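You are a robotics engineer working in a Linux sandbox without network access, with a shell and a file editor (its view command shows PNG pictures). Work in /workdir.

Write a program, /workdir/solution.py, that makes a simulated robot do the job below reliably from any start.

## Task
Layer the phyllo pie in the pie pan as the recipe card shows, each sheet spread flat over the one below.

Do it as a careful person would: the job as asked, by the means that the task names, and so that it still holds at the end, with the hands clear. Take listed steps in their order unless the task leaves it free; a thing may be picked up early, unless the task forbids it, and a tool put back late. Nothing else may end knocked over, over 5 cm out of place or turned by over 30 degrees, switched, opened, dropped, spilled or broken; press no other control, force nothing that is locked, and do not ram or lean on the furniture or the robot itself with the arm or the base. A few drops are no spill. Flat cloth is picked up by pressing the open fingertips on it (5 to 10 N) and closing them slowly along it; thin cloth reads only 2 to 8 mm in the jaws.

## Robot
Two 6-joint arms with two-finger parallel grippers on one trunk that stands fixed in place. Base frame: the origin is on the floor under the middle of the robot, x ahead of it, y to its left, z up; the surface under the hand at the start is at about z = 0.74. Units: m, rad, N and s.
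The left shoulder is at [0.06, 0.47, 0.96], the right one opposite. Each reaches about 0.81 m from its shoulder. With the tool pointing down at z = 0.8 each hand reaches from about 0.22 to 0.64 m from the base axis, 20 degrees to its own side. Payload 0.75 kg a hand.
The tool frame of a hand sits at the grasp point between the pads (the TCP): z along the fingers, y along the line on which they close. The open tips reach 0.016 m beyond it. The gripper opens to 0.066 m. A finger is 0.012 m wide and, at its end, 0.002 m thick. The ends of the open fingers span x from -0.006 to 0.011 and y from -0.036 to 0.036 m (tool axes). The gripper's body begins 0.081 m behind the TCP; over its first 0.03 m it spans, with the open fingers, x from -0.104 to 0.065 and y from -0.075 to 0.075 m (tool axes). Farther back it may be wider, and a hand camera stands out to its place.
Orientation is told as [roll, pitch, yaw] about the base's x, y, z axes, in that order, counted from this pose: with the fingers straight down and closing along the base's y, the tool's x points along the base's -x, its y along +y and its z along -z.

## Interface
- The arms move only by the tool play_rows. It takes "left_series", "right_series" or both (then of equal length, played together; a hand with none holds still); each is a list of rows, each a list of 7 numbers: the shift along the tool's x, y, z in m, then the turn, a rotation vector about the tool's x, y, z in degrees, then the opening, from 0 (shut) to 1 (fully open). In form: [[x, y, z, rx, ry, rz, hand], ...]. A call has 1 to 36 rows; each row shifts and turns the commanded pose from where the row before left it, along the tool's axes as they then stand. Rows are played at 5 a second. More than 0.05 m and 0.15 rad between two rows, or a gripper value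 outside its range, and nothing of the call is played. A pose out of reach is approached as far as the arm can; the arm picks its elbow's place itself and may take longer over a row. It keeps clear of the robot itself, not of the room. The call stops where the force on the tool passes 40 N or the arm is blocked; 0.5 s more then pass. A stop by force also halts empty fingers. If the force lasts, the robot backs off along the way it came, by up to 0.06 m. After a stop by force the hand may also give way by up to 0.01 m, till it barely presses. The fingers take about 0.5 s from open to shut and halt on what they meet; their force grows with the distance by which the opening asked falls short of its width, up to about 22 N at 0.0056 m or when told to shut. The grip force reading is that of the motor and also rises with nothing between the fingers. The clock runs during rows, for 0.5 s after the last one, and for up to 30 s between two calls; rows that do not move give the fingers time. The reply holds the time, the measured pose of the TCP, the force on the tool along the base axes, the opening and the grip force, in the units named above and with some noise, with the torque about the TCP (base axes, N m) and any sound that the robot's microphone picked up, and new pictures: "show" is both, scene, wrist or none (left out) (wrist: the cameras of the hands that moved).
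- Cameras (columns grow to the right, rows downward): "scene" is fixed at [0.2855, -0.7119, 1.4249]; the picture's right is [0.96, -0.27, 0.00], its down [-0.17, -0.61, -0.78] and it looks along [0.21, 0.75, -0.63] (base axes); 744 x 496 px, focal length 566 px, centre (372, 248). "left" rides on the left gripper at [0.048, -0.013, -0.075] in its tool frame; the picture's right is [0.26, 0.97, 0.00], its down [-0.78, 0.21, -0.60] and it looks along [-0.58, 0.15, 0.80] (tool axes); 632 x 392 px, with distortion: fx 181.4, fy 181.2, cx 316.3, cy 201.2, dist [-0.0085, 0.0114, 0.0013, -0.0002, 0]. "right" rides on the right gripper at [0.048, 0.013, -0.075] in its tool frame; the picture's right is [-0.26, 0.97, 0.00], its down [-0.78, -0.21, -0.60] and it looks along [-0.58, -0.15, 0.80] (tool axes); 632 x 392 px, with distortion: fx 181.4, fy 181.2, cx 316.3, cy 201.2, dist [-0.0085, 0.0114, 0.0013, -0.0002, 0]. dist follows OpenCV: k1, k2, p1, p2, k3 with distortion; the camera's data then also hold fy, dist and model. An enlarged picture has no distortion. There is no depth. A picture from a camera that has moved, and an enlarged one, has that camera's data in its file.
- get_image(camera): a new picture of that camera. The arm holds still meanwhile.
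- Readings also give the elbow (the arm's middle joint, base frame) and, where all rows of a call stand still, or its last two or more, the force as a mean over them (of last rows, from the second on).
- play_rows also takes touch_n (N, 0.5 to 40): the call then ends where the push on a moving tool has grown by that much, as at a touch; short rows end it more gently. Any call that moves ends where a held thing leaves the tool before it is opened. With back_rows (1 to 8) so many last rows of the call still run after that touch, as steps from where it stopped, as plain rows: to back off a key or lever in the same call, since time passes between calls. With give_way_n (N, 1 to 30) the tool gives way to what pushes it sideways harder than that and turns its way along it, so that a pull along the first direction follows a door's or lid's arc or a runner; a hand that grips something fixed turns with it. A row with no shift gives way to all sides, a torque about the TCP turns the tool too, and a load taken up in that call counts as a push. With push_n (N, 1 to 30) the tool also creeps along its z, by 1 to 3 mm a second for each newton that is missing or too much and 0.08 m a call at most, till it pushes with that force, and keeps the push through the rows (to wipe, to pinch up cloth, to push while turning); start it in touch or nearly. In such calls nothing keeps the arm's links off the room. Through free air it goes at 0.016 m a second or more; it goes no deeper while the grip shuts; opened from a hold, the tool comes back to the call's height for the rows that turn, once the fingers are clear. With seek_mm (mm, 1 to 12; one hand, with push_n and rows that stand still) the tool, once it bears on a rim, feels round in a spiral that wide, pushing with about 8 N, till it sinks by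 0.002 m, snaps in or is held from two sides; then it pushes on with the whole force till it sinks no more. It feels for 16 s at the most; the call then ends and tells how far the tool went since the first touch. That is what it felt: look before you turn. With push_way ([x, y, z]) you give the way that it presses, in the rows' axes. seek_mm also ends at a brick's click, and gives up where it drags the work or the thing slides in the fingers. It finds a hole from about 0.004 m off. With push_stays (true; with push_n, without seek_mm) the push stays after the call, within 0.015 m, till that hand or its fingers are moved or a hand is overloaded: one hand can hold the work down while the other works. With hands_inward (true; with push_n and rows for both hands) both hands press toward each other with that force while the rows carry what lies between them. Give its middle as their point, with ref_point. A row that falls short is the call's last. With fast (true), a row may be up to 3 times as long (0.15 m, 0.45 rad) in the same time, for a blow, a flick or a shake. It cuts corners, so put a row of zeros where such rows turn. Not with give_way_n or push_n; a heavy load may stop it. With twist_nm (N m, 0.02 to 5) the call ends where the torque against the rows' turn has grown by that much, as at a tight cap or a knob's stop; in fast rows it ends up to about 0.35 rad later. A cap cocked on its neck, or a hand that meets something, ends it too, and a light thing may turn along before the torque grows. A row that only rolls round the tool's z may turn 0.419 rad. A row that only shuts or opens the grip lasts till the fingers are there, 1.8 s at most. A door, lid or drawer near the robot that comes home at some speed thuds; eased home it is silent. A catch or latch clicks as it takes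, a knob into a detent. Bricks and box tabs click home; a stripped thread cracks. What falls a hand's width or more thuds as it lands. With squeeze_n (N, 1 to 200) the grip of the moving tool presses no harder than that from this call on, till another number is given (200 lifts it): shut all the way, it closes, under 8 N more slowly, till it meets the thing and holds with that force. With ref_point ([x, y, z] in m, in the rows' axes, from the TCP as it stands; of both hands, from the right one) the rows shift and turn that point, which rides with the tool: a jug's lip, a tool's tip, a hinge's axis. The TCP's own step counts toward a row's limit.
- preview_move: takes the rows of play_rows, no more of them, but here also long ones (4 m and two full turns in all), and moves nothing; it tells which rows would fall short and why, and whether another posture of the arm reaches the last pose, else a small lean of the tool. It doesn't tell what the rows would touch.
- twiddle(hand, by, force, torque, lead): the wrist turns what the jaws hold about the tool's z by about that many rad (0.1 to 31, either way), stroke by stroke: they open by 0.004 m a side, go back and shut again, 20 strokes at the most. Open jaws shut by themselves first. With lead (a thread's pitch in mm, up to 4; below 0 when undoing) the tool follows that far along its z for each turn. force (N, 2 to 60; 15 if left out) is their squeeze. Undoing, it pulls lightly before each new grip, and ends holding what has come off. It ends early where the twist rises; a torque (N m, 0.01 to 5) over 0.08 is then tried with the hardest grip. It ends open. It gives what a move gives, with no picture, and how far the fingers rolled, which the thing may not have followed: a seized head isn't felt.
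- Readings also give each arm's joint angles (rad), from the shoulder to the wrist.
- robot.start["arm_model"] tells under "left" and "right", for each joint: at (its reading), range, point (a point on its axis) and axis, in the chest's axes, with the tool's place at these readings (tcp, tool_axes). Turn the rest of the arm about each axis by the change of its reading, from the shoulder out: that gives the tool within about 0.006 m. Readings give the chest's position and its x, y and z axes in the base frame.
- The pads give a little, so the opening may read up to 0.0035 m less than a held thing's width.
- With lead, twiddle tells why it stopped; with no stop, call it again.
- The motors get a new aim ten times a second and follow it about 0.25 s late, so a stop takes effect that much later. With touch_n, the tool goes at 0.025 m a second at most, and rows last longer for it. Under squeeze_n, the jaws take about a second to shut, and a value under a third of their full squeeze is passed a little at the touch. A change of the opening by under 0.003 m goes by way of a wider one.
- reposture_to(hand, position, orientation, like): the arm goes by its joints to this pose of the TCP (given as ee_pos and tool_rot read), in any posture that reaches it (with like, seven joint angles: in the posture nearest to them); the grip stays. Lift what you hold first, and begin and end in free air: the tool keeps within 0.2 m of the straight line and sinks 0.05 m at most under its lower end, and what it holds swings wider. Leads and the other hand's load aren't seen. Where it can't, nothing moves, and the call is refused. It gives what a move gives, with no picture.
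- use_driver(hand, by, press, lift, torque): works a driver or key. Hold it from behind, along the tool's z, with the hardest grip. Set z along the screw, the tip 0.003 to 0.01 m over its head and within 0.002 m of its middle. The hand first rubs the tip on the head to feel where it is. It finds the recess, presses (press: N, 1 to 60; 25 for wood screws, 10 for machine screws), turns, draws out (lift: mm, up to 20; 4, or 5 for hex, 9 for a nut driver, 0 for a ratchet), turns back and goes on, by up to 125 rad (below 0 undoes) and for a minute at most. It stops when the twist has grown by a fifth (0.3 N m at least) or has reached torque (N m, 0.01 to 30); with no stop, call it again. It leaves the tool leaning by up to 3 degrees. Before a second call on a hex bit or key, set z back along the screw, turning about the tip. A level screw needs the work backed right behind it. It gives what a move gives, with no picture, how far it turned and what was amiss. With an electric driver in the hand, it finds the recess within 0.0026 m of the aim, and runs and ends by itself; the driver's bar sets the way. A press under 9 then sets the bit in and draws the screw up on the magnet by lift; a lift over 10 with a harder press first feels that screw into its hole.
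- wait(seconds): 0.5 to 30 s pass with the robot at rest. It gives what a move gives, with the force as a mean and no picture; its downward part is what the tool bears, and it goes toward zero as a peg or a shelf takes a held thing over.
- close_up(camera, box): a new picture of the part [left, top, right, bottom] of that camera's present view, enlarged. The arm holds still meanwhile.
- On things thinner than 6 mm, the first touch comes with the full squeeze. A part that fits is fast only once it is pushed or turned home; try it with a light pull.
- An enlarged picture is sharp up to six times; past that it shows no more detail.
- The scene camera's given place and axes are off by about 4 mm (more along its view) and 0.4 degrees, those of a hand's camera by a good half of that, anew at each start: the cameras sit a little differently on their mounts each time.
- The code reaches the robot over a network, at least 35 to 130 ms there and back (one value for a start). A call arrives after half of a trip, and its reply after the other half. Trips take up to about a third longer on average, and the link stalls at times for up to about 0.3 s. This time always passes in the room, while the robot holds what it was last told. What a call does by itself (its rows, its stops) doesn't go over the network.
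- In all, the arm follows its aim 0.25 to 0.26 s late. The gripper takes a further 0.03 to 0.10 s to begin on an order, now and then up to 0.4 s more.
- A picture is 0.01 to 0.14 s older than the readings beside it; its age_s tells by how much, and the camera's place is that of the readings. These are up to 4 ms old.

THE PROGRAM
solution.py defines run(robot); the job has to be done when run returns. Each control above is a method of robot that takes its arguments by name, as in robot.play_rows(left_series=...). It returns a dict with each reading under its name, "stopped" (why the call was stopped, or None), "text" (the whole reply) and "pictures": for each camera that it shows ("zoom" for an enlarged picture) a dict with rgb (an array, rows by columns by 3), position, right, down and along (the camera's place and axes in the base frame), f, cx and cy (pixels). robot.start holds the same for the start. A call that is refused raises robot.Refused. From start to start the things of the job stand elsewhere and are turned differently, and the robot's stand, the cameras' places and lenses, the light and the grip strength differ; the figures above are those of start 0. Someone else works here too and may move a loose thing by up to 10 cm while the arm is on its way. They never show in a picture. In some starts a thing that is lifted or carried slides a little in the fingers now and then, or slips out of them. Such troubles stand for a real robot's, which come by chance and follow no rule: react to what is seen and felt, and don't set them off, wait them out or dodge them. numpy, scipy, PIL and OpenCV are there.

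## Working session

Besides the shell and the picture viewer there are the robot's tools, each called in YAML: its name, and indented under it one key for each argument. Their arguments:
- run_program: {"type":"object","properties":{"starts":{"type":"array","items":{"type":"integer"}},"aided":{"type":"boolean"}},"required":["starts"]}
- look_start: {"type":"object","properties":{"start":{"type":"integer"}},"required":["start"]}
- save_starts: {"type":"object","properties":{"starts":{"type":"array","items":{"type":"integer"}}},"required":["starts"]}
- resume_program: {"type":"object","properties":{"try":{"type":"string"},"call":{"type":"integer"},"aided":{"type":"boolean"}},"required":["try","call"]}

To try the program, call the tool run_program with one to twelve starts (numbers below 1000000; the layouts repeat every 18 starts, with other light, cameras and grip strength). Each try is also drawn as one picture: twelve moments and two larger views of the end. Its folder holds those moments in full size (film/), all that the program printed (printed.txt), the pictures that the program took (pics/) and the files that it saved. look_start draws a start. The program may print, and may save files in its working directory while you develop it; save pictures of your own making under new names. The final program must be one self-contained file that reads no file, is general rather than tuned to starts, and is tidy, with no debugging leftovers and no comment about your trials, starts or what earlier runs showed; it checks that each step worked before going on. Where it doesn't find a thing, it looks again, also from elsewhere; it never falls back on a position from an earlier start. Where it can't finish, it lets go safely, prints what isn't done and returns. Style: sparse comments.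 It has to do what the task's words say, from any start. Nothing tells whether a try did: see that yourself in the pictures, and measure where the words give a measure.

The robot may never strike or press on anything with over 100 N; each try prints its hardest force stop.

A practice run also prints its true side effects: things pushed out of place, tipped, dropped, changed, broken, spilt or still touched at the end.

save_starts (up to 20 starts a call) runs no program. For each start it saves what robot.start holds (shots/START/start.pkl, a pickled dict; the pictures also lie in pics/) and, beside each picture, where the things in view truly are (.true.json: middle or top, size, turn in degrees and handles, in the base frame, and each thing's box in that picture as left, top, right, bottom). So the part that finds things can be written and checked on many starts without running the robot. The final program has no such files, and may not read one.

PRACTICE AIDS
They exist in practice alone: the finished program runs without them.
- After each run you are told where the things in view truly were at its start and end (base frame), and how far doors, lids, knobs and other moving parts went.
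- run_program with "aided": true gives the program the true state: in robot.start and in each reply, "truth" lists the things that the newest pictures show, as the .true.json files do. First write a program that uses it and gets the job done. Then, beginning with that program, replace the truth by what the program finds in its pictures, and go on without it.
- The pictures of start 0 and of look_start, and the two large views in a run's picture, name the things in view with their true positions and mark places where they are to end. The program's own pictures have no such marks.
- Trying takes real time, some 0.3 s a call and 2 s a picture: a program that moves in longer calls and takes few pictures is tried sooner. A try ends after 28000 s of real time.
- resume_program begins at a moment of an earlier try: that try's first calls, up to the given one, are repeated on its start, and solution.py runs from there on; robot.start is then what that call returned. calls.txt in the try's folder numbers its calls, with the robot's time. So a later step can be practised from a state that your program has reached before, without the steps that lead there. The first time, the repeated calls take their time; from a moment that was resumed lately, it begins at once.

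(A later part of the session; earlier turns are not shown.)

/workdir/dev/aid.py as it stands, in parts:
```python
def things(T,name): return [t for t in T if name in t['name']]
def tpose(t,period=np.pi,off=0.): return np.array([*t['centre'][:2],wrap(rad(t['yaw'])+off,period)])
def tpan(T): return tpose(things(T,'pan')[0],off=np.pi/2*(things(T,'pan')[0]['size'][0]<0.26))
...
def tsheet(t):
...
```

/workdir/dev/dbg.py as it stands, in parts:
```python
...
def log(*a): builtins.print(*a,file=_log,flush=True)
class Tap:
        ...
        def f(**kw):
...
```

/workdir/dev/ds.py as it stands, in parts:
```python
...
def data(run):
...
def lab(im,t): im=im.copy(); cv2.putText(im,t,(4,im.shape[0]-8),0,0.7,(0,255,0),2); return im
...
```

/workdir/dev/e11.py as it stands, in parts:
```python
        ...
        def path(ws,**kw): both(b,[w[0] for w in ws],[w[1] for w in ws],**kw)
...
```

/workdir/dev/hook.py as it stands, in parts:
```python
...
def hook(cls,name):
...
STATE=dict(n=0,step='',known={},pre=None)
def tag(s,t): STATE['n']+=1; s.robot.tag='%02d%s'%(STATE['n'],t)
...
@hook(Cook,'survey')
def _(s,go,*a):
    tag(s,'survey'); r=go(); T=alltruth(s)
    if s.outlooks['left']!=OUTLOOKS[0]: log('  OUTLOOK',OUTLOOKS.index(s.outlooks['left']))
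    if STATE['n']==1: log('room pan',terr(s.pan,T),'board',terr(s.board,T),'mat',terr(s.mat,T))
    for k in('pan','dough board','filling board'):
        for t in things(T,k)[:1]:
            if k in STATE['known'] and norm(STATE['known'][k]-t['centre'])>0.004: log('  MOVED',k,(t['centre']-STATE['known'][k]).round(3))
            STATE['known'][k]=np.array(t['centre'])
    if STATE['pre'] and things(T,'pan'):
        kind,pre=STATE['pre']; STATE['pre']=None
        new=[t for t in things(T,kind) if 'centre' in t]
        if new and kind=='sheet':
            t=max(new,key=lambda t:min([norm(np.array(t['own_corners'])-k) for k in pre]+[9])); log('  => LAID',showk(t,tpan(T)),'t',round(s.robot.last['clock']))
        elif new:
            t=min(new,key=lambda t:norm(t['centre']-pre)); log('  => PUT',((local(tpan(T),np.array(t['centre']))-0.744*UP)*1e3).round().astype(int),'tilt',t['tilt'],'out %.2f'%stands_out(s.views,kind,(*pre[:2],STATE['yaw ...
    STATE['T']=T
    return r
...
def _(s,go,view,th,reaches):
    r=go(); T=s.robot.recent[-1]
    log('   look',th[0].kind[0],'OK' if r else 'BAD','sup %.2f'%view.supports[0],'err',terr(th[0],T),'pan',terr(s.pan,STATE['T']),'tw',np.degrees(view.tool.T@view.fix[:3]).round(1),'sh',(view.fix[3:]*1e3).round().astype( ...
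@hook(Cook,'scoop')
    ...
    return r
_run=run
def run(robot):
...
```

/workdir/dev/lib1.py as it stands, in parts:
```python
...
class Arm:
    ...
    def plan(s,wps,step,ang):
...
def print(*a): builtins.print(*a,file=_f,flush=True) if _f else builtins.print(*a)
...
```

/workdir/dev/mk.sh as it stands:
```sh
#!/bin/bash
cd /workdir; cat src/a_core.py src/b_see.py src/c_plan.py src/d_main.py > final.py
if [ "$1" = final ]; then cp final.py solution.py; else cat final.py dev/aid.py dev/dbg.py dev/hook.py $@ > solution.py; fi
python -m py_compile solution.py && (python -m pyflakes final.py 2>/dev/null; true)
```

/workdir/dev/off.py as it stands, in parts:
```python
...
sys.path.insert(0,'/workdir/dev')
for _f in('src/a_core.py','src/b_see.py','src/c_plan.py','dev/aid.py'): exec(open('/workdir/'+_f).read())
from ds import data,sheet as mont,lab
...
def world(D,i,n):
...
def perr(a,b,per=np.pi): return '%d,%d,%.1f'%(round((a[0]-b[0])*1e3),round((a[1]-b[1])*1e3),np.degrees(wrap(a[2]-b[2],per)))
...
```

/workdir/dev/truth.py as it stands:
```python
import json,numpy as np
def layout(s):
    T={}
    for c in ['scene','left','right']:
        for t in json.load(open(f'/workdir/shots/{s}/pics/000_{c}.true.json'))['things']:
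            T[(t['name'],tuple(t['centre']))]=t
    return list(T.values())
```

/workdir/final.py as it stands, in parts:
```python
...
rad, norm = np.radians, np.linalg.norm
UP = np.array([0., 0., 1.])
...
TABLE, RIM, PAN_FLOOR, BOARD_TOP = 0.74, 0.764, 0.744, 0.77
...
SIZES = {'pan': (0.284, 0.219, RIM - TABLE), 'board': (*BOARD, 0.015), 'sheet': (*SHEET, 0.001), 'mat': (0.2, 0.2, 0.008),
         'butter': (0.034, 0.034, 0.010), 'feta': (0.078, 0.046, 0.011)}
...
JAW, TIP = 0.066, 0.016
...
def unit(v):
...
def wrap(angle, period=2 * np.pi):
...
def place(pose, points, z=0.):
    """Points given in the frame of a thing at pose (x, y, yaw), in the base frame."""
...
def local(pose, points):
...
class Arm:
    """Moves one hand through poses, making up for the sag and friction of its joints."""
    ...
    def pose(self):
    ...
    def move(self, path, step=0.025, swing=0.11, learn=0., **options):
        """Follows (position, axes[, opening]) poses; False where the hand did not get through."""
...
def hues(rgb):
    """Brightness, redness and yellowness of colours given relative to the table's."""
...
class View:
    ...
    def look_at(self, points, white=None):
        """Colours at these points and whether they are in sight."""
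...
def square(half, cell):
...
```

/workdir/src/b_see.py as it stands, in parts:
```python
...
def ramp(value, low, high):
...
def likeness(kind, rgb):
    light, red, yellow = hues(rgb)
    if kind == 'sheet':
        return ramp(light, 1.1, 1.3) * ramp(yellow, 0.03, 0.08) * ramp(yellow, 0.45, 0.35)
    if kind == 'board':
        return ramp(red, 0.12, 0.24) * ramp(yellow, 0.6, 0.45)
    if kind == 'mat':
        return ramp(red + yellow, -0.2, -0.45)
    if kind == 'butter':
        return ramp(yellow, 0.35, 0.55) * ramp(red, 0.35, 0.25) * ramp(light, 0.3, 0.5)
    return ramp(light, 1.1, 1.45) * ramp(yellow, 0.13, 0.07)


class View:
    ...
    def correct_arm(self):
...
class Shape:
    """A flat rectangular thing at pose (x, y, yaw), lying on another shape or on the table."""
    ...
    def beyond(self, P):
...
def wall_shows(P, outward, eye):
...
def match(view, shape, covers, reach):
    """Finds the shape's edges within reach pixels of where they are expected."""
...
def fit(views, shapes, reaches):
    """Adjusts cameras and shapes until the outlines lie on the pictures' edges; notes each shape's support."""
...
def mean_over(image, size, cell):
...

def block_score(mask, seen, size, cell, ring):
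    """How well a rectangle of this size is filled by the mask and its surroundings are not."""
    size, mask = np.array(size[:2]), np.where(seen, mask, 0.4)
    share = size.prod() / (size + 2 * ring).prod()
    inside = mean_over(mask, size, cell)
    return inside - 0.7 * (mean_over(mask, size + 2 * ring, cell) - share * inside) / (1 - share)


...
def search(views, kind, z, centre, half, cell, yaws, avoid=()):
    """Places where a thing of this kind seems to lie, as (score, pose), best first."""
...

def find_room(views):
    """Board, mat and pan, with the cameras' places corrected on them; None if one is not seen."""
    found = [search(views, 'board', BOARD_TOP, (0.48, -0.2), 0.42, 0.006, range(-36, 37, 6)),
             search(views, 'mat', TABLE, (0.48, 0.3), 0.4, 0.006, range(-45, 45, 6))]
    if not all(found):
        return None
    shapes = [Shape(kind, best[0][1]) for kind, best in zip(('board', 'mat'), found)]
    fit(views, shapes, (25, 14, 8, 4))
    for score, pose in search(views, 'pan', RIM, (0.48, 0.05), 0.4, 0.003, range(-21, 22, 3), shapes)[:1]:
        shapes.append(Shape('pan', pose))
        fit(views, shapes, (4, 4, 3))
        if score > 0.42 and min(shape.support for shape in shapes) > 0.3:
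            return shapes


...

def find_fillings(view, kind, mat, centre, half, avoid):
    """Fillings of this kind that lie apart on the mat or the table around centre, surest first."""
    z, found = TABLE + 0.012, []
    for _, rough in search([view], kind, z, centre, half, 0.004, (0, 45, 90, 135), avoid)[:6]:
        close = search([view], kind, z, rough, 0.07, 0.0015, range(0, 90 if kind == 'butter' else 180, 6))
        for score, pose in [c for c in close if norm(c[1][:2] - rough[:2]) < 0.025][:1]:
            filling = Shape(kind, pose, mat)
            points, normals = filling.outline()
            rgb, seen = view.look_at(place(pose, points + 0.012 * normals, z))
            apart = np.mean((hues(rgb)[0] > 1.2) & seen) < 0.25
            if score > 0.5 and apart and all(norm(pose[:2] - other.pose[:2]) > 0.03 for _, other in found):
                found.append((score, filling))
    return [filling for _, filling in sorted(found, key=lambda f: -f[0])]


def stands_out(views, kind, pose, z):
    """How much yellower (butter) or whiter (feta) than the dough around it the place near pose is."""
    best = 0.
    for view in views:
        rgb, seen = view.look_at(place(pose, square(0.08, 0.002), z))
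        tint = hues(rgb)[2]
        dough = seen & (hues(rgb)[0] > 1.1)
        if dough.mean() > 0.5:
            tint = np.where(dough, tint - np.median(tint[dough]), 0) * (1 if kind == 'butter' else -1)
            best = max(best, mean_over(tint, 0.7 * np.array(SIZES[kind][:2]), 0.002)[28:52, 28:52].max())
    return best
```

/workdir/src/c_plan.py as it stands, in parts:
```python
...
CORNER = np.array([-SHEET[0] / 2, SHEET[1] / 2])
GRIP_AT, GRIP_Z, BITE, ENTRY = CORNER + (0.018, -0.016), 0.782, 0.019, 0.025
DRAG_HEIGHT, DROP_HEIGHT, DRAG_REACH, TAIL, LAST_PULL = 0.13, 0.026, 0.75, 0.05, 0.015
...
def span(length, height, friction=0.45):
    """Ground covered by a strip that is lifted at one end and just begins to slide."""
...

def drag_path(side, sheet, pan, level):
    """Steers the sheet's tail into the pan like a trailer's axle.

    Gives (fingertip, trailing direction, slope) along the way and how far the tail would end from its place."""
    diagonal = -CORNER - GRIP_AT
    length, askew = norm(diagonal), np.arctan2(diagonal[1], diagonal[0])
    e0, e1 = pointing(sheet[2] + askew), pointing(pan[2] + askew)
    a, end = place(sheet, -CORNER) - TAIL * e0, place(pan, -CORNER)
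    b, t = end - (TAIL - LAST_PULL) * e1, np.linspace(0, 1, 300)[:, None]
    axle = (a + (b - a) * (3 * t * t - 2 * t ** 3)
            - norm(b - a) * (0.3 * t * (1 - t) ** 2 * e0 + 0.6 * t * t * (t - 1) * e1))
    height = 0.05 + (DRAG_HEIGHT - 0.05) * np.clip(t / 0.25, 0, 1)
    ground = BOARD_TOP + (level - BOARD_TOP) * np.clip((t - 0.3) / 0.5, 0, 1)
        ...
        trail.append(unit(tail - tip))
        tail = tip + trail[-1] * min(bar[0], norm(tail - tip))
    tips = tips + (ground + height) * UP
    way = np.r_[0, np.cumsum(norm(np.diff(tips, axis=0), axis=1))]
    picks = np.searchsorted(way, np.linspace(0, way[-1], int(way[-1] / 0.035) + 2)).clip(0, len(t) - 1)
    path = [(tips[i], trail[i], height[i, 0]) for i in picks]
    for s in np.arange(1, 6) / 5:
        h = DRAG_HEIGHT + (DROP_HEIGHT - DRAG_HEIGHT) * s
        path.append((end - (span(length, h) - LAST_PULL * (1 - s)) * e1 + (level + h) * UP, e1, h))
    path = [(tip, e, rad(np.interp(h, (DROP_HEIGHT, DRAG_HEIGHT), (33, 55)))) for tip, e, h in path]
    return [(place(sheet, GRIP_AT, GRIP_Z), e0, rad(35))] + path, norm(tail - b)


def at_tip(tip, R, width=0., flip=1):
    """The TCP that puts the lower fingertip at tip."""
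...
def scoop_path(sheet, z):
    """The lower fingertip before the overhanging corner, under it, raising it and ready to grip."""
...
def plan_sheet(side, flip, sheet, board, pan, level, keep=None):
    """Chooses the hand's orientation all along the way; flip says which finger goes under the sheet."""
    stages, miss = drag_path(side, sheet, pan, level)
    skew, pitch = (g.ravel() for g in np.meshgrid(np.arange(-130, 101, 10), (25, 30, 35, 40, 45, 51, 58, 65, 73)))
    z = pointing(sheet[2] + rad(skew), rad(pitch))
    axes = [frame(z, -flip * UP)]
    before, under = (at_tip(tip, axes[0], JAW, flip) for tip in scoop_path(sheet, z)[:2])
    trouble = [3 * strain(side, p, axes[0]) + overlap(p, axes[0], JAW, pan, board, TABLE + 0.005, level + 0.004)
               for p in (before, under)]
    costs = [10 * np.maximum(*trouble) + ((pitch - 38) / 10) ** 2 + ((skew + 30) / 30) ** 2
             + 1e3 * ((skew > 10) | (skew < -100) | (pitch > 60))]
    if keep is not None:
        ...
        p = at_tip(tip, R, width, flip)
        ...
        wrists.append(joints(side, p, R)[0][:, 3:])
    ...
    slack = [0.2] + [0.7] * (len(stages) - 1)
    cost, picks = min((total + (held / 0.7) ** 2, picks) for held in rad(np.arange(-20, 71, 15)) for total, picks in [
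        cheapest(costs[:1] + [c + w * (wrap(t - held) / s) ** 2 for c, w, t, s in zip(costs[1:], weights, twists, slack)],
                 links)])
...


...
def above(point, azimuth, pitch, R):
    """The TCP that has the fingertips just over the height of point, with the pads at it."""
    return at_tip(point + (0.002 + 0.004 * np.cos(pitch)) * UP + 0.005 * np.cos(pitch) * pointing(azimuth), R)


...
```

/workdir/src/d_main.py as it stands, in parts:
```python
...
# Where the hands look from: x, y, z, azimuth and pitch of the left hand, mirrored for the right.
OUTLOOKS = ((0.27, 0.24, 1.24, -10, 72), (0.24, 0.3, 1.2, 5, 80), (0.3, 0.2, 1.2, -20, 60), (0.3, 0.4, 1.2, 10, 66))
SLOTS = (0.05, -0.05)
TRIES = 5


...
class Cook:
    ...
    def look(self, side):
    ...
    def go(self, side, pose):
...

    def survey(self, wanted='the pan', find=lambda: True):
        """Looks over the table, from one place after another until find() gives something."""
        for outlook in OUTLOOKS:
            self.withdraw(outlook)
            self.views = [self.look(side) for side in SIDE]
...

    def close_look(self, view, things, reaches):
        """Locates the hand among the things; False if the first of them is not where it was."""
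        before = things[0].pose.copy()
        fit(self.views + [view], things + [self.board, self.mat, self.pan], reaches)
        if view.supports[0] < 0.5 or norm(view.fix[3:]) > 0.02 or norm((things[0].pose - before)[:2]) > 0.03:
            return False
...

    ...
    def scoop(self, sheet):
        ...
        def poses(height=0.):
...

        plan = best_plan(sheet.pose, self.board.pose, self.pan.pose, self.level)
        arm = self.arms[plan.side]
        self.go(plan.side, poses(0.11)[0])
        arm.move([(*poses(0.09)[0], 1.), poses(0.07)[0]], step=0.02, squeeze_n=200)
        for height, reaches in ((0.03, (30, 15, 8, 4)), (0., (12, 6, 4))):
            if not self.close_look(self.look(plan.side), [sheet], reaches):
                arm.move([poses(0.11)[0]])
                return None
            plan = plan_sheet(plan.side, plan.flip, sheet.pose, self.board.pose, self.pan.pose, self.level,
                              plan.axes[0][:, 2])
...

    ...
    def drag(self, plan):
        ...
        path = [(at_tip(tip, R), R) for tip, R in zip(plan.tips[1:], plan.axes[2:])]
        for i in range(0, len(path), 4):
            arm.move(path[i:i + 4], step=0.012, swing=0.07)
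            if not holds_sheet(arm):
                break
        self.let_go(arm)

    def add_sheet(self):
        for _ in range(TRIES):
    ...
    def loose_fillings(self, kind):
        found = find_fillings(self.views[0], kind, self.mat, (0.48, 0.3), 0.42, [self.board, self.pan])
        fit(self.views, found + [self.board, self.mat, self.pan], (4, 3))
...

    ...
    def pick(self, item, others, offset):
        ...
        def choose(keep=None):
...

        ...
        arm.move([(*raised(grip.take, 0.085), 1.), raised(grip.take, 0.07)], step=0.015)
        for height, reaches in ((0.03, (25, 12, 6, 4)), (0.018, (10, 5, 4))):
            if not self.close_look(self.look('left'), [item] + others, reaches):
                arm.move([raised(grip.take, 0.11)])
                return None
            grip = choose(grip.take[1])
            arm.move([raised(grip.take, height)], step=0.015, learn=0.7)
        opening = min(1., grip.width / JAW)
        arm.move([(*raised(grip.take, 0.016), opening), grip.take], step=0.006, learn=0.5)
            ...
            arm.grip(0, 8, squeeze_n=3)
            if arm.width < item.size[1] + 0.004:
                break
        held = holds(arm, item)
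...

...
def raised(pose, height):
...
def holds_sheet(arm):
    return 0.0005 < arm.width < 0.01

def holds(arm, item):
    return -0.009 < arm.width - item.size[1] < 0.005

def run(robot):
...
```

View /tmp/m.png

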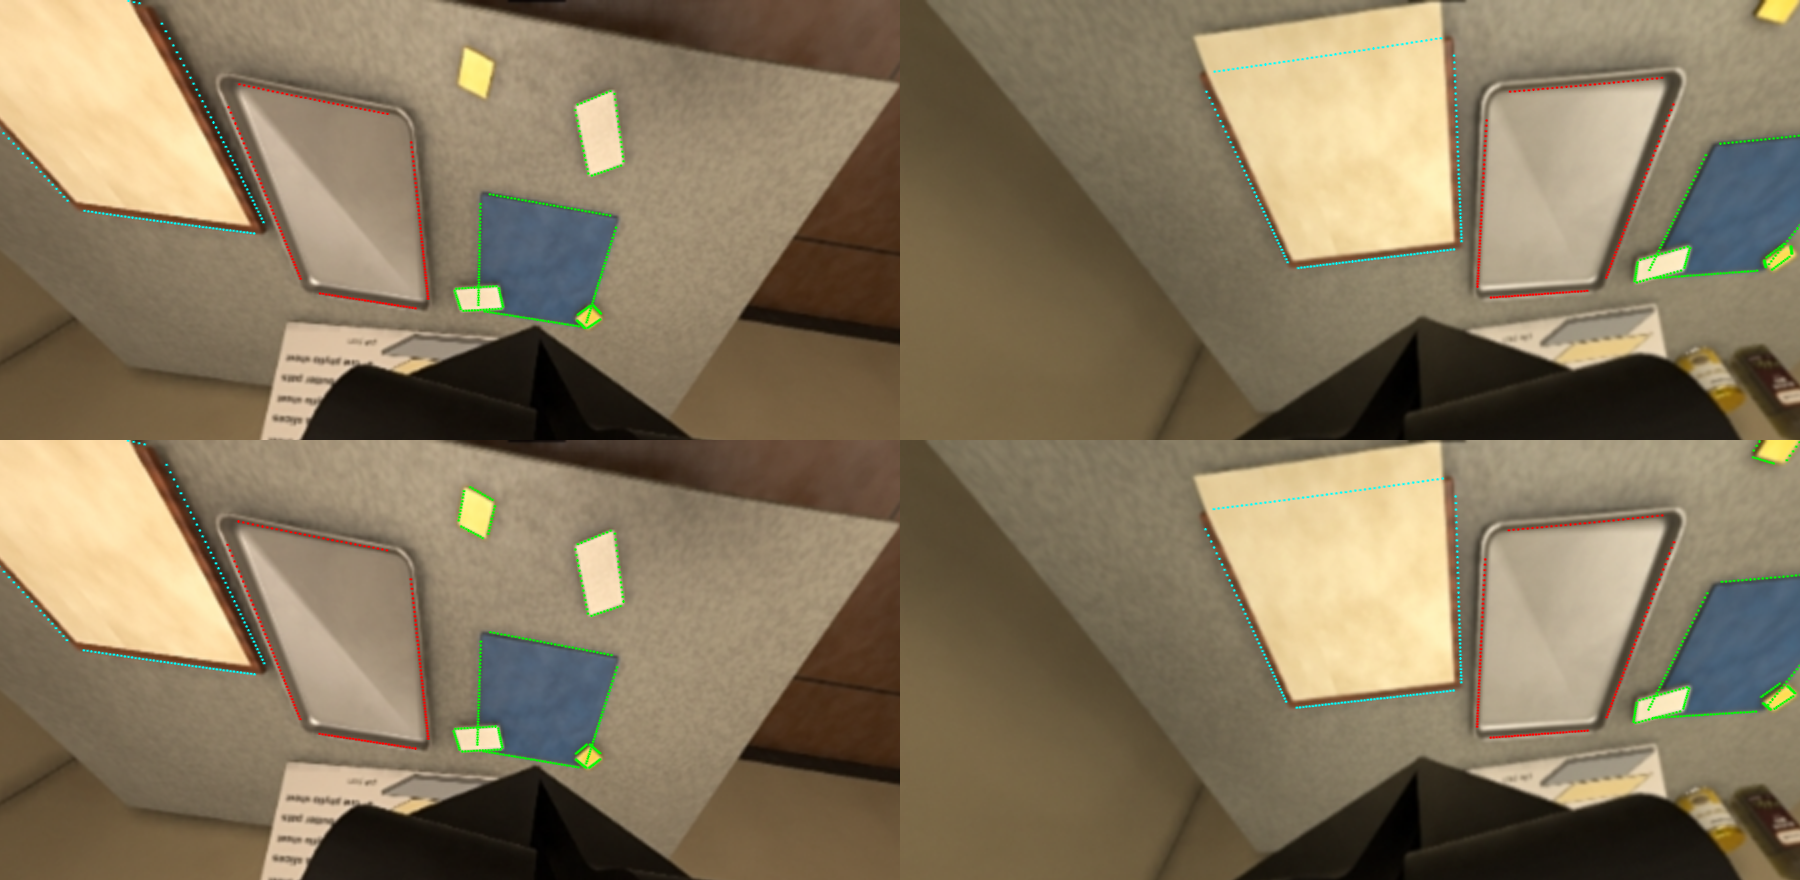

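```bash
cd /workdir && python - <<'E'
s=open('src/b_see.py').read()
s=s.replace("ramp(yellow, 0.03, 0.08) * ramp(yellow, 0.45, 0.35)","ramp(yellow, 0.03, 0.08) * ramp(yellow, 0.38, 0.28)")
s=s.replace("return ramp(yellow, 0.35, 0.55) * ramp(red","return ramp(yellow, 0.24, 0.38) * ramp(red")
s=s.replace("for _, rough in search([view], kind, z, centre, half, 0.004, (0, 45, 90, 135), avoid)[:6]:","for _, rough in search([view], kind, z, centre, half, 0.004, (0, 45, 90, 135), avoid)[:8]:")
open('src/b_see.py','w').write(s)

s=open('src/c_plan.py').read()
s=s.replace("def drag_path(side, sheet, pan, level):","def drag_path(side, sheet, held, pan, level):")
s=s.replace("diagonal = -CORNER - GRIP_AT","diagonal = -CORNER - held")
s=s.replace("[(place(sheet, GRIP_AT, GRIP_Z), e0, rad(35))]","[(place(sheet, held, GRIP_Z), e0, rad(35))]")
s=s.replace("    stages, miss = drag_path(side, sheet, pan, level)\n","""    held = CORNER + (0.018, -0.016) if keep is None else local(sheet, scoop_path(sheet, keep)[-1])[:2]
    stages, miss = drag_path(side, sheet, held, pan, level)
""")
s=s.replace("GRIP_AT, GRIP_Z, BITE, ENTRY = CORNER + (0.018, -0.016), 0.782, 0.019, 0.025","GRIP_Z, BITE, ENTRY = 0.782, 0.019, 0.025")
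s=s.replace("(total + (held / 0.7) ** 2, picks) for held in","(total + (twist / 0.7) ** 2, picks) for twist in").replace("wrap(t - held)","wrap(t - twist)")
s=s.replace("(0.002 + 0.004 * np.cos(pitch)) * UP + 0.005","(0.002 + 0.007 * np.cos(pitch)) * UP + 0.005")
s=s.replace("path.append((end - (span(length, h) - LAST_PULL * (1 - s)) * e1","path.append((end - (span(length, h) + 0.005 * s - LAST_PULL * (1 - s)) * e1")
open('src/c_plan.py','w').write(s)

s=open('src/d_main.py').read()
s=s.replace("OUTLOOKS = ((0.27, 0.24, 1.24, -10, 72), (0.24, 0.3, 1.2, 5, 80), (0.3, 0.2, 1.2, -20, 60), (0.3, 0.4, 1.2, 10, 66))",
"OUTLOOKS = ((0.245, 0.24, 1.25, -10, 72), (0.3, 0.4, 1.2, 10, 68), (0.24, 0.3, 1.2, 5, 78), (0.3, 0.2, 1.2, -20, 62))")
s=s.replace("""        fit(self.views + [view], things + [self.board, self.mat, self.pan], reaches)
""","""        fit(self.views + [view], list(dict.fromkeys(things + [self.board, self.mat, self.pan])), reaches)
""")
s=s.replace("""        arm = self.arms[plan.side]
        self.go(plan.side, poses(0.11)[0])
""","""        arm = self.arms[plan.side]
        self.go(plan.side, (at_tip(plan.tips[-1] + 0.12 * UP, plan.axes[-1]), plan.axes[-1]))
        view = self.look(plan.side)
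        if not self.close_look(view, [self.pan], (20, 10, 5, 4)):
            return None
        self.views.append(view)
        self.go(plan.side, poses(0.11)[0])
""")
s=s.replace("""        for i in range(0, len(path), 4):
            arm.move(path[i:i + 4], step=0.012, swing=0.07)
            if not holds_sheet(arm):
                break
""","""        for i in range(0, len(path), 4):
            if i >= len(path) / 3:
                self.views[-1].correct_arm()
            arm.move(path[i:i + 4], step=0.012, swing=0.07)
            if not holds_sheet(arm):
                break
""")
s=s.replace("""        for height, reaches in ((0.03, (25, 12, 6, 4)), (0.018, (10, 5, 4))):
            if not self.close_look(self.look('left'), [item] + others, reaches):
                arm.move([raised(grip.take, 0.11)])
                return None
            grip = choose(grip.take[1])
            arm.move([raised(grip.take, height)], step=0.015, learn=0.7)
""","""        for height, reaches in ((0.035, (15, 8, 4)), (0.018, (10, 5, 4))):
            view = self.look('left')
            near = find_fillings(view, item.kind, self.mat, item.pose, 0.12, [])
            if near:
                item.pose = min((other.pose for other in near), key=lambda pose: norm((pose - item.pose)[:2]))
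                item.guess = item.pose.copy()
            if not self.close_look(view, [item] + others, reaches):
                arm.move([raised(grip.take, 0.11)])
                return None
            grip = choose(grip.take[1])
            arm.move([raised(grip.take, height + 0.02), raised(grip.take, height)], step=0.015, learn=0.7)
""")
s=s.replace("""            if arm.width < item.size[1] + 0.004:
""","""            if arm.width < GRIPPED[item.kind][1]:
""")
s=s.replace("return -0.009 < arm.width - item.size[1] < 0.005","return GRIPPED[item.kind][0] < arm.width < GRIPPED[item.kind][1]")
s=s.replace("return 0.0005 < arm.width < 0.01","return 0.0004 < arm.width < 0.01")
s=s.replace("TRIES = 5\n","GRIPPED = {'butter': (0.029, 0.036), 'feta': (0.035, 0.0445)}\nTRIES = 5\n")
s=s.replace("""    def survey(self, wanted='the pan', find=lambda: True):""","""    def survey(self, wanted='the pan', find=lambda: True, first=0):""")
s=s.replace("        for outlook in OUTLOOKS:\n","        for outlook in OUTLOOKS[first:] + OUTLOOKS[:first]:\n")
open('src/d_main.py','w').write(s)

s=open('dev/hook.py').read()
s=s.replace("def _(s,go,*a):\n    tag(s,'survey')","def _(s,go,*a,**k):\n    tag(s,'survey')")
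s=s.replace("_run=run","""_drags=open('drag.pkl','wb')
@hook(Cook,'drag')
def _(s,go,plan):
    arm=s.arms[plan.side]; other='left' if plan.side=='right' else 'right'; tag(s,'drag'); rec=[]; pre=STATE['pre']
    def snap():
        T=things(s.robot.get_image(camera=other).get('truth',[]),'sheet'); p,R=arm.pose()
        K=max([np.array(t['own_corners']) for t in T],key=lambda K:min([norm(K-k) for k in pre[1]]+[9])) if T and pre else None
        rec.append(dict(tip=p+TIP*R[:,2],R=R,w=arm.width,K=K))
    def mv(*a,**k):
        r=Arm.move(arm,*a,**k)
        if SNAP: snap()
        else: rec.append(dict(w=arm.width))
        return r
    if SNAP: snap()
    arm.move=mv
    try: r=go()
    finally: del arm.move
    log('   widths',' '.join('%.1f'%(x['w']*1e3) for x in rec[:-1]))
    pickle.dump(dict(plan=tuple(plan),rec=rec,pan=s.pan.pose,board=s.board.pose,level=s.level,T=STATE['T']),_drags); _drags.flush()
    return r
SNAP=True
_run=run""")
s=s.replace("""    log('   look',th[0].kind[0]""","""    (log if not r or view.supports[0]<0.6 else lambda *a:builtins.print(*a,file=_calls))('   look',th[0].kind[0]""")
open('dev/hook.py','w').write(s)
E
dev/mk.sh; cat > /tmp/a.py <<'E'
exec(open('/workdir/dev/off.py').read())
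for n in (41,36,46,49):
    D=data('022_start%d'%n); arms={}; out=[]
    for i,d in enumerate(D):
        if 'survey' in d['tag']: view(d,arms)
        if 'close' in d['tag'] and d['cam']=='left' and d['read']['left_ee_pos'][1]>0.1 and len(out)<9:
            T=world(D,i,n); v=view(d,arms); p=v.pivot
            t=min(things(T,'butter')+things(T,'feta'),key=lambda t:norm(t['centre']-p)); k=t['name'].split()[0]; tp=tpose(t,off=np.pi/2); t0=time.time()
            near=find_fillings(v,k,None,tp,0.12,[]); out.append(k[0]+str(len(near))+' '+(perr(min((o.pose for o in near),key=lambda q:norm((q-tp)[:2])),tp,np.pi/2) if near else '-'))
    print(n,' | '.join(out),'%.1f'%(time.time()-t0))
E
python /tmp/a.py
```

```text
41 b1 3,3,-3.0 | b1 2,3,-3.0 | b1 2,3,-3.0 | b1 4,2,-9.0 | b1 4,2,-9.0 | b1 2,4,-3.0 | b1 4,2,-9.0 0.2
36 b2 1,-2,1.0 | b2 2,1,7.0 | b1 1,-2,-1.0 | b1 0,1,5.0 | f1 0,-3,2.0 | f0 - | f1 -2,-2,3.0 | f0 - | f1 1,0,1.0 0.3
46 b1 -2,-4,-1.0 | b1 -1,-2,-1.0 | b1 -2,1,3.0 | b1 -1,3,3.0 | f1 -4,-7,7.0 | f0 - | f0 - | f0 - | f0 - 0.3
49 b1 0,2,-2.0 | b1 -1,2,4.0 | b1 4,-5,5.0 | b1 3,-3,-1.0 | f1 137,4,7.0 | f1 132,6,7.0 | f0 - | f0 - 0.4
```

```bash
cd /workdir && cat > /tmp/a.py <<'E'
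exec(open('/workdir/dev/off.py').read())
ims=[]
for n in (36,46,49):
    D=data('022_start%d'%n); arms={}; c=0
    for i,d in enumerate(D):
        if 'survey' in d['tag']: view(d,arms)
        if 'close' in d['tag'] and d['cam']=='left' and d['read']['left_ee_pos'][1]>0.1:
            T=world(D,i,n); v=view(d,arms); p=v.pivot
            t=min(things(T,'butter')+things(T,'feta'),key=lambda t:norm(t['centre']-p)); k=t['name'].split()[0]; tp=tpose(t,off=np.pi/2)
            if k=='feta' and c<4:
                c+=1; rgb,seen=v.look_at(place(tp,square(0.018,0.002),t['centre'][2]+0.005)); h=[np.median(x) for x in hues(rgb)]
                sc=search([v],k,0.752,tp,0.07,0.0015,range(0,180,6))
                ims.append(lab(d['pic']['rgb'],'%d L%.2f r%.2f y%.2f sc %.2f'%(n,*h,sc[0][0] if sc else 0)))
mont(ims,4,460)
E
python /tmp/a.py
```

```text
(no output)
```

View /tmp/m.png

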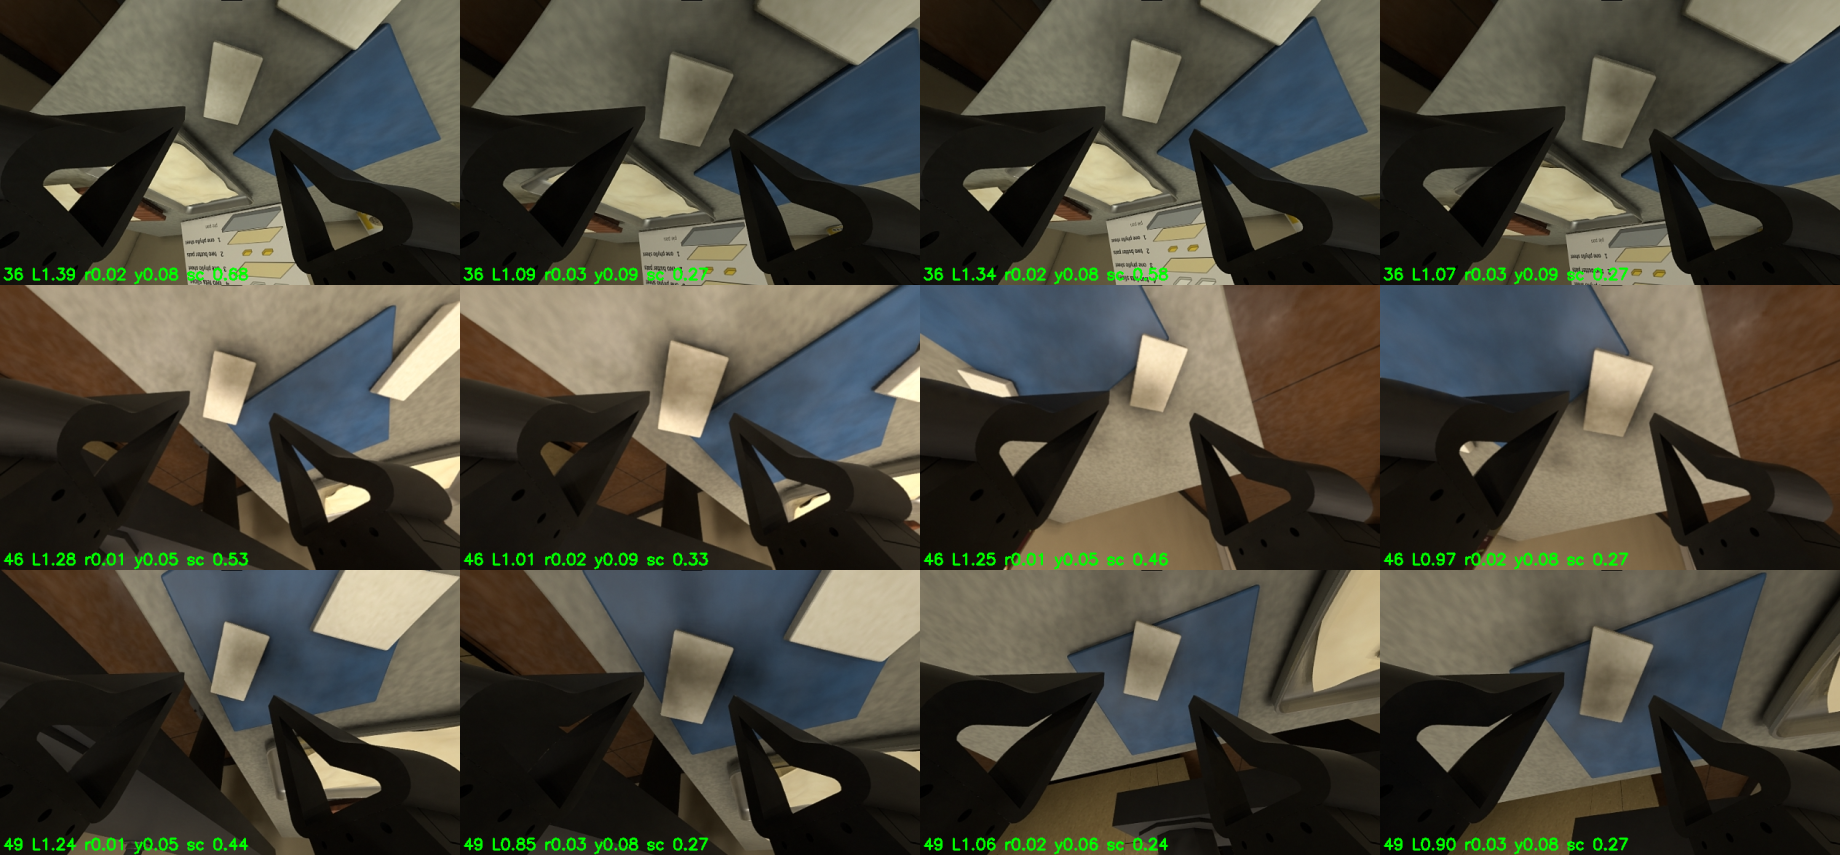

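```bash
cd /workdir && python - <<'E'
s=open('src/b_see.py').read()
i=s.index("def block_score("); j=s.index("def find_room(")
s=s[:i]+'''def patch_score(views, kind, P, cell):
    """How well a rectangle around each point has the thing's colour while its surroundings do not."""
    size, scores = np.array(SIZES[kind][:2]), []
    outer = size + size[1] / 3
    share = size.prod() / outer.prod()
    for view in views:
        rgb, seen = view.look_at(P)
        mask, sure = likeness(kind, rgb) * seen, 1.
        if kind == 'board':
            mask, sure = np.maximum(mask, likeness('sheet', rgb)), ramp(mean_over(mask, size, cell), -0.02, 0.03)
        mask = np.where(seen, mask, 0.4)
        inside = mean_over(mask, size, cell)
        scores.append(sure * (inside - 0.7 * (mean_over(mask, outer, cell) - share * inside) / (1 - share)))
    return np.max(scores, 0)


def outline_score(views, kind, P, cell):
    """How well all four edges of the thing show around each point."""
    sights, size, total = [(view.eye()[0], *view.look_at(P)) for view in views], SIZES[kind], 1.
    for axis, sign in product((0, 1), (1, -1)):
        edges, weights = 0.03, 0.1
        for eye, rgb, seen in sights:
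            light, red, yellow = hues(rgb)
            seen = minimum_filter1d(seen, 5, axis)
            if kind == 'pan':
                inside = np.roll(light, 2 * sign, axis)
                edge = ramp(light / (inside + 0.01), 1.05, 1.25) * ramp(inside, 1., 0.8) * (abs(red + yellow) < 0.25)
                edge = maximum_filter1d(edge, 3, axis)
                seen &= wall_shows(P, sign * unit(P.take(1, axis) - P.take(0, axis))[0], eye)
            else:
                tint = yellow if kind == 'butter' else np.log(light + 0.05) * (yellow < 0.2) - 3 * (yellow >= 0.2)
                edge = ramp(np.roll(tint, 3 * sign, axis) - np.roll(tint, -3 * sign, axis), 0.05, 0.35)
            edges, weights = edges + edge * seen, weights + seen
        line = mean_over(edges / weights, np.roll((cell, 0.8 * size[1 - axis]), axis), cell)
        total = total * np.roll(line, -sign * round(size[axis] / 2 / cell), axis).clip(0.02)
    return total ** 0.25


def search(score_of, views, kind, z, centre, half, cell, yaws, avoid=()):
    """Places where a thing of this kind seems to lie, as (score, pose), best first."""
    found, width = [], SIZES[kind][1]
    for yaw in rad(yaws):
        P = place((*centre[:2], yaw), square(half, cell), z)
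        score = score_of(views, kind, P, cell)
        score[(P[..., 0] < 0.22) | (P[..., 0] > 0.76)] = 0
        for shape in avoid:
            score[shape.beyond(P).max(-1) < 0.3 * width] = 0
        peaks = np.argwhere((score == maximum_filter(score, 9)) & (score > 0.25))
        found += [(float(score[i, j]), np.r_[P[i, j, :2], yaw]) for i, j in peaks]
    best = []
    for score, pose in sorted(found, key=lambda f: -f[0]):
        if all(norm(pose[:2] - other[:2]) > 0.9 * width for _, other in best):
            best.append((score, pose))
    return best


'''+s[j:]
s=s.replace("search(views, 'board'","search(patch_score, views, 'board'").replace("search(views, 'mat'","search(patch_score, views, 'mat'").replace("search(views, 'pan'","search(outline_score, views, 'pan'")
i=s.index("def find_fillings("); j=s.index("def stands_out(")
s=s[:i]+'''def filling_near(view, kind, centre, distance):
    """The (score, pose) of a filling of this kind within that distance of centre."""
    yaws = range(0, 90 if kind == 'butter' else 180, 6)
    found = search(outline_score, [view], kind, TABLE + 0.013, centre, distance + 0.05, 0.0015, yaws)
    return next((f for f in found if norm(f[1][:2] - centre[:2]) < distance and f[0] > 0.55), None)


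def find_fillings(view, kind, mat, avoid):
    """Fillings of this kind on the mat or the table, surest first."""
    rough = search(patch_score, [view], kind, TABLE + 0.013, (0.48, 0.3), 0.42, 0.004, (0, 45, 90, 135), avoid)
    found = filter(None, (filling_near(view, kind, pose, 0.025) for _, pose in rough[:8]))
    fillings = []
    for score, pose in sorted(found, key=lambda f: -f[0]):
        if all(norm(pose[:2] - other.pose[:2]) > 0.03 for other in fillings):
            fillings.append(Shape(kind, pose, mat))
            fillings[-1].score = score
    return fillings


'''+s[j:]
open('src/b_see.py','w').write(s)
s=open('src/d_main.py').read()
s=s.replace("find_fillings(self.views[0], kind, self.mat, (0.48, 0.3), 0.42, [self.board, self.pan])","find_fillings(self.views[0], kind, self.mat, [self.board, self.pan])")
s=s.replace("""            near = find_fillings(view, item.kind, self.mat, item.pose, 0.12, [])
            if near:
                item.pose = min((other.pose for other in near), key=lambda pose: norm((pose - item.pose)[:2]))
                item.guess = item.pose.copy()
""","""            near = filling_near(view, item.kind, item.pose, 0.03)
            if near:
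                item.pose = item.guess = near[1]
""")
open('src/d_main.py','w').write(s)
E
cat > dev/s1.py <<'E'
exec(open('/workdir/dev/off.py').read())
from multiprocessing import Pool
def terr(x,T):
    c=[t for t in things(T,x.kind) if 'centre' in t]
    if not c: return '?'
    t=min(c,key=lambda t:norm(np.array(t['centre'][:2])-x.pose[:2]))
    if x.kind=='sheet': return perr(x.pose,tsheet(t))
    return perr(x.pose,tpose(t,off=np.pi/2),np.pi/2 if x.kind=='butter' else np.pi)
def one(run):
    n=int(run.split('start')[1]); D=data(run); arms={}; out=[]; cl=[]
    for i,d in enumerate(D):
      tag=d['tag']
      if 'survey' in tag and d['cam']=='left' and D[i+1]['cam']=='right':
        V=[view(x,arms) for x in D[i:i+2]]
        if not re.match(sys.argv[1],tag): continue
        T=world(D,i,n); room=find_room(V)
        if not room: out.append('%d %s NO ROOM'%(n,tag)); continue
        board,mat,pan=room; sc=search(outline_score,V,'pan',RIM,(0.48,0.05),0.4,0.003,range(-21,22,3),room[:2])
        F=sum([find_fillings(V[0],k,mat,[board,pan]) for k in('butter','feta')],[]); fit(V,room+F,(4,3))
        out.append(' '.join([str(n),tag[:2],'p',perr(pan.pose,tpan(T)),*['%.2f'%x[0] for x in sc[:2]],'|',*[x.kind[0]+'%.2f/%.1f '%(x.score,x.support)+terr(x,T) for x in F]]))
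      elif 'close' in tag and d['cam']=='left' and d['read']['left_ee_pos'][1]>0.1 and d['read']['left_width']>0.06 and len(cl)<10:
        T=world(D,i,n); v=view(d,arms); p=v.pivot
        t=min(things(T,'butter')+things(T,'feta'),key=lambda t:norm(t['centre']-p)); k=t['name'].split()[0]; tp=tpose(t,off=np.pi/2)
        if norm(t['centre']-p)<0.12: f=filling_near(v,k,tp,0.03); cl.append(k[0]+('%.2f '%f[0]+perr(f[1],tp,np.pi/2) if f else '-'))
    return '\n'.join(out+['   '+' '.join(cl)])
with Pool(2) as p: print('\n'.join(p.map(one,sys.argv[2:])))
E
time OMP_NUM_THREADS=1 python dev/s1.py '(01|1[3-4]|survey0)' 022_start36 022_start41 022_start46 022_start49 020_start18 020_start23 020_start31
```

```text
36 01 p -1,0,-0.0 0.68 0.37 | b0.90/0.9 0,2,-2.8 b0.85/0.8 -2,2,0.3 f0.94/0.9 -2,1,0.4 f0.94/0.9 -3,2,0.4
36 14 p 5,2,0.3 0.54 0.37 | f0.94/0.9 3,1,0.6 f0.94/0.9 2,2,0.6
   b0.94 1,-4,-5.0 b0.94 2,-2,1.0 b0.94 0,-3,5.0 b0.94 1,0,11.0 f0.94 2,-2,2.0 f0.94 0,-4,2.0 f0.94 -2,-3,-3.0 f0.94 0,-4,3.0 f0.94 0,-2,1.0 f0.94 2,-2,1.0
41 01 p 8,-6,-2.1 0.60 0.32 | b0.88/0.8 12,1,-3.4 b0.83/0.7 20,-8,-11.0 f0.94/0.9 13,-7,-0.7 f0.94/0.9 16,0,-1.0
   b0.94 2,2,-21.0 b0.94 2,3,-21.0 b0.94 2,2,-21.0 b0.94 2,2,-21.0 b0.94 4,3,-21.0 b0.94 2,3,-21.0 b0.94 2,2,-21.0
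46 01 p -4,2,0.5 0.65 0.37 | b0.92/0.8 -3,3,0.0 b0.70/0.8 -3,2,3.4 f0.94/0.9 -3,1,0.2 f0.94/0.9 -3,3,-0.5
46 14 p 0,3,1.0 0.58 0.35 | f0.94/0.9 -3,3,0.4 f0.94/0.9 -1,4,1.5
   b0.94 -2,-5,-7.0 b0.94 -1,-1,-7.0 b0.94 -3,1,-9.0 b0.94 -3,4,-3.0 f0.94 1,-7,1.0 f0.94 1,-5,1.0 f0.94 -3,-3,2.0 f0.82 -1,-1,2.0 f0.93 -7,3,1.0 f0.71 -6,3,1.0
49 01 p -2,1,0.4 0.92 0.32 | b0.94/0.7 -3,6,2.2 b0.93/0.8 -2,2,-1.2 f0.94/0.8 -4,0,0.7 f0.94/0.9 -3,2,1.0
49 14 p -1,3,0.7 0.73 0.32 | f0.94/0.9 -4,1,1.2 f0.94/0.9 -3,3,1.4
   b0.94 0,5,-2.0 b0.94 -1,0,4.0 b0.94 3,-7,-1.0 b0.94 3,-3,-7.0 f0.94 3,-4,1.0 f0.94 1,-3,1.0 f0.94 6,-1,-2.0 f0.94 3,1,-2.0
18 su p 8,3,0.3 0.69 0.39 | b0.92/0.8 8,6,-2.9 b0.87/0.6 10,9,-7.1 f0.72/0.9 5,3,1.1 f0.56/0.8 3,4,0.3
   
23 su p 11,0,-1.6 0.58 0.34 | b0.84/0.8 23,2,-9.3 f0.94/0.8 16,-4,5.4 f0.94/0.9 16,4,-0.4
   
31 su p -4,1,1.5 0.76 0.36 | b0.94/0.6 -10,2,3.7 b0.94/0.8 -6,0,-1.6 f0.94/0.9 -9,0,1.2 f0.75/0.8 -9,-3,1.9
   
real	0m18.047s
user	0m34.200s
sys	0m0.473s
```

```bash
cd /workdir && python - <<'E'
s=open('src/b_see.py').read()
old="""                edge = ramp(np.roll(tint, 3 * sign, axis) - np.roll(tint, -3 * sign, axis), 0.05, 0.35)
"""
assert old in s
s=s.replace(old,"""                edge = sum(share * ramp(np.roll(tint, k * sign, axis) - np.roll(tint, -k * sign, axis), 0.05, 0.35)
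                           for k, share in ((3, 0.7), (1, 0.3)))
""").replace("f[0] > 0.55), None)","f[0] > 0.45), None)")
open('src/b_see.py','w').write(s)
E
OMP_NUM_THREADS=1 python dev/s1.py '(01|survey0)' 022_start36 022_start41 022_start46 022_start49 020_start18 020_start23; dev/mk.sh; sed -n '/^class Cook/,$p' src/d_main.py | sed -n '30,95p'
```

```text
36 01 p -1,0,0.0 0.68 0.37 | b0.79/0.8 -1,2,0.7 b0.69/0.8 -1,3,-6.1 f0.93/0.9 -2,1,0.7 f0.91/0.9 -3,2,0.5
   b0.87 0,-4,7.0 b0.81 0,-2,1.0 b0.86 -1,-1,5.0 b0.81 1,0,11.0 f0.93 -1,-3,2.0 f0.92 0,-2,2.0 f0.94 -2,-2,3.0 f0.93 0,0,3.0 f0.92 2,0,1.0 f0.91 2,0,1.0
41 01 p 8,-6,-2.1 0.60 0.32 | b0.69/0.8 20,-7,-5.3 b0.66/0.8 12,1,-3.1 f0.92/0.9 15,0,-1.1 f0.86/0.9 13,-7,-1.4
   b0.92 3,4,-9.0 b0.92 3,4,-3.0 b0.92 3,4,-3.0 b0.92 3,4,-9.0 b0.92 3,4,-9.0 b0.93 2,5,-9.0 b0.92 3,4,-9.0
46 01 p -4,2,0.4 0.65 0.37 | b0.76/0.8 -3,3,0.2 b0.55/0.9 -3,2,2.9 f0.87/0.9 -3,3,-0.8 f0.83/0.9 -3,1,-0.0
   b0.89 -2,-2,5.0 b0.87 0,-3,5.0 b0.90 -3,2,3.0 b0.90 -4,6,3.0 f0.88 1,-5,1.0 f0.84 1,-3,1.0 f0.90 0,-2,2.0 f0.74 -1,-1,2.0 f0.81 -4,1,1.0 f0.61 -5,2,1.0
49 01 p -2,1,0.5 0.92 0.32 | b0.82/0.7 -4,5,2.2 b0.82/0.8 -3,2,-1.0 f0.94/0.9 -4,0,0.9 f0.91/0.9 -4,2,1.3
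   b0.87 0,2,4.0 b0.89 -1,2,4.0 b0.82 4,-6,5.0 b0.79 2,-2,-1.0 f0.86 3,0,1.0 f0.79 0,-2,1.0 f0.89 4,-1,4.0 f0.80 2,2,4.0
18 su p 8,4,0.3 0.69 0.39 | b0.77/0.8 7,6,-0.4 b0.70/0.6 10,8,1.4 f0.68/0.9 5,3,1.2 f0.53/0.8 3,4,0.4
   
23 su p 11,0,-1.5 0.58 0.34 | b0.67/0.7 21,0,-9.0 b0.46/0.7 14,4,-2.9 f0.92/0.9 16,4,-0.3 f0.83/0.9 15,-2,-1.4
   
            if room:
                self.board, self.mat, self.pan = room
                found = find()
                if found:
                    return found
        raise Trouble(f'cannot see {wanted}')

    def close_look(self, view, things, reaches):
        """Locates the hand among the things; False if the first of them is not where it was."""
        before = things[0].pose.copy()
        fit(self.views + [view], list(dict.fromkeys(things + [self.board, self.mat, self.pan])), reaches)
        if view.supports[0] < 0.5 or norm(view.fix[3:]) > 0.02 or norm((things[0].pose - before)[:2]) > 0.03:
            return False
        view.correct_arm()
        return True

    # ------------------------------------------------------------ sheets

    def scoop(self, sheet):
        """Slips one finger under the sheet's overhanging corner and shuts; gives the plan if the corner is held."""
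        def poses(height=0.):
            R = plan.axes[0]
            return [(at_tip(tip + height * UP, R, JAW, plan.flip), R) for tip in scoop_path(sheet.pose, R[:, 2])]

        plan = best_plan(sheet.pose, self.board.pose, self.pan.pose, self.level)
        arm = self.arms[plan.side]
        self.go(plan.side, (at_tip(plan.tips[-1] + 0.12 * UP, plan.axes[-1]), plan.axes[-1]))
        view = self.look(plan.side)
        if not self.close_look(view, [self.pan], (20, 10, 5, 4)):
            return None
        self.views.append(view)
        self.go(plan.side, poses(0.11)[0])
        arm.move([(*poses(0.09)[0], 1.), poses(0.07)[0]], step=0.02, squeeze_n=200)
        for height, reaches in ((0.03, (30, 15, 8, 4)), (0., (12, 6, 4))):
            if not self.close_look(self.look(plan.side), [sheet], reaches):
                arm.move([poses(0.11)[0]])
                return None
            plan = plan_sheet(plan.side, plan.flip, sheet.pose, self.board.pose, self.pan.pose, self.level,
                              plan.axes[0][:, 2])
            arm.move([poses(height)[0]], step=0.015, learn=0.7)
        tip, R = scoop_path(sheet.pose, plan.axes[0][:, 2])[-1], plan.axes[1]
        closing = [(at_tip(tip + 0.003 * UP * (w < 0.6), R, w * JAW, plan.flip), R, w) for w in (0.6, 0.45, 0.3, 0.15, 0.)]
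        if arm.move(poses()[1:2], step=0.008) and arm.move(poses()[2:] + closing, step=0.008):
            arm.grip(0, 2)
            if holds_sheet(arm):
                return plan
        self.let_go(arm)

    def let_go(self, arm):
        """Opens a little and draws the fingers out from under the sheet."""
        p, R = arm.true_goal()
        flip, away = -np.sign(R[2, 1]), -unit(R[:, 2] * (1, 1, 0))
        tip, opening = p + TIP * R[:, 2] + flip * R[:, 1] * arm.opening * JAW / 2, max(arm.opening, 0.3)
        steps = [(0, 0, (arm.opening + opening) / 2), (0, 0, opening), (0.045, 0.004, opening), (0.055, 0.12, opening)]
        arm.move([(at_tip(tip + back * away + up * UP, R, w * JAW, flip), R, w) for back, up, w in steps], step=0.012)

    def drag(self, plan):
        arm = self.arms[plan.side]
        path = [(at_tip(tip, R), R) for tip, R in zip(plan.tips[1:], plan.axes[2:])]
        for i in range(0, len(path), 4):
            if i >= len(path) / 3:
                self.views[-1].correct_arm()
            arm.move(path[i:i + 4], step=0.012, swing=0.07)
            if not holds_sheet(arm):
                break
        self.let_go(arm)
```

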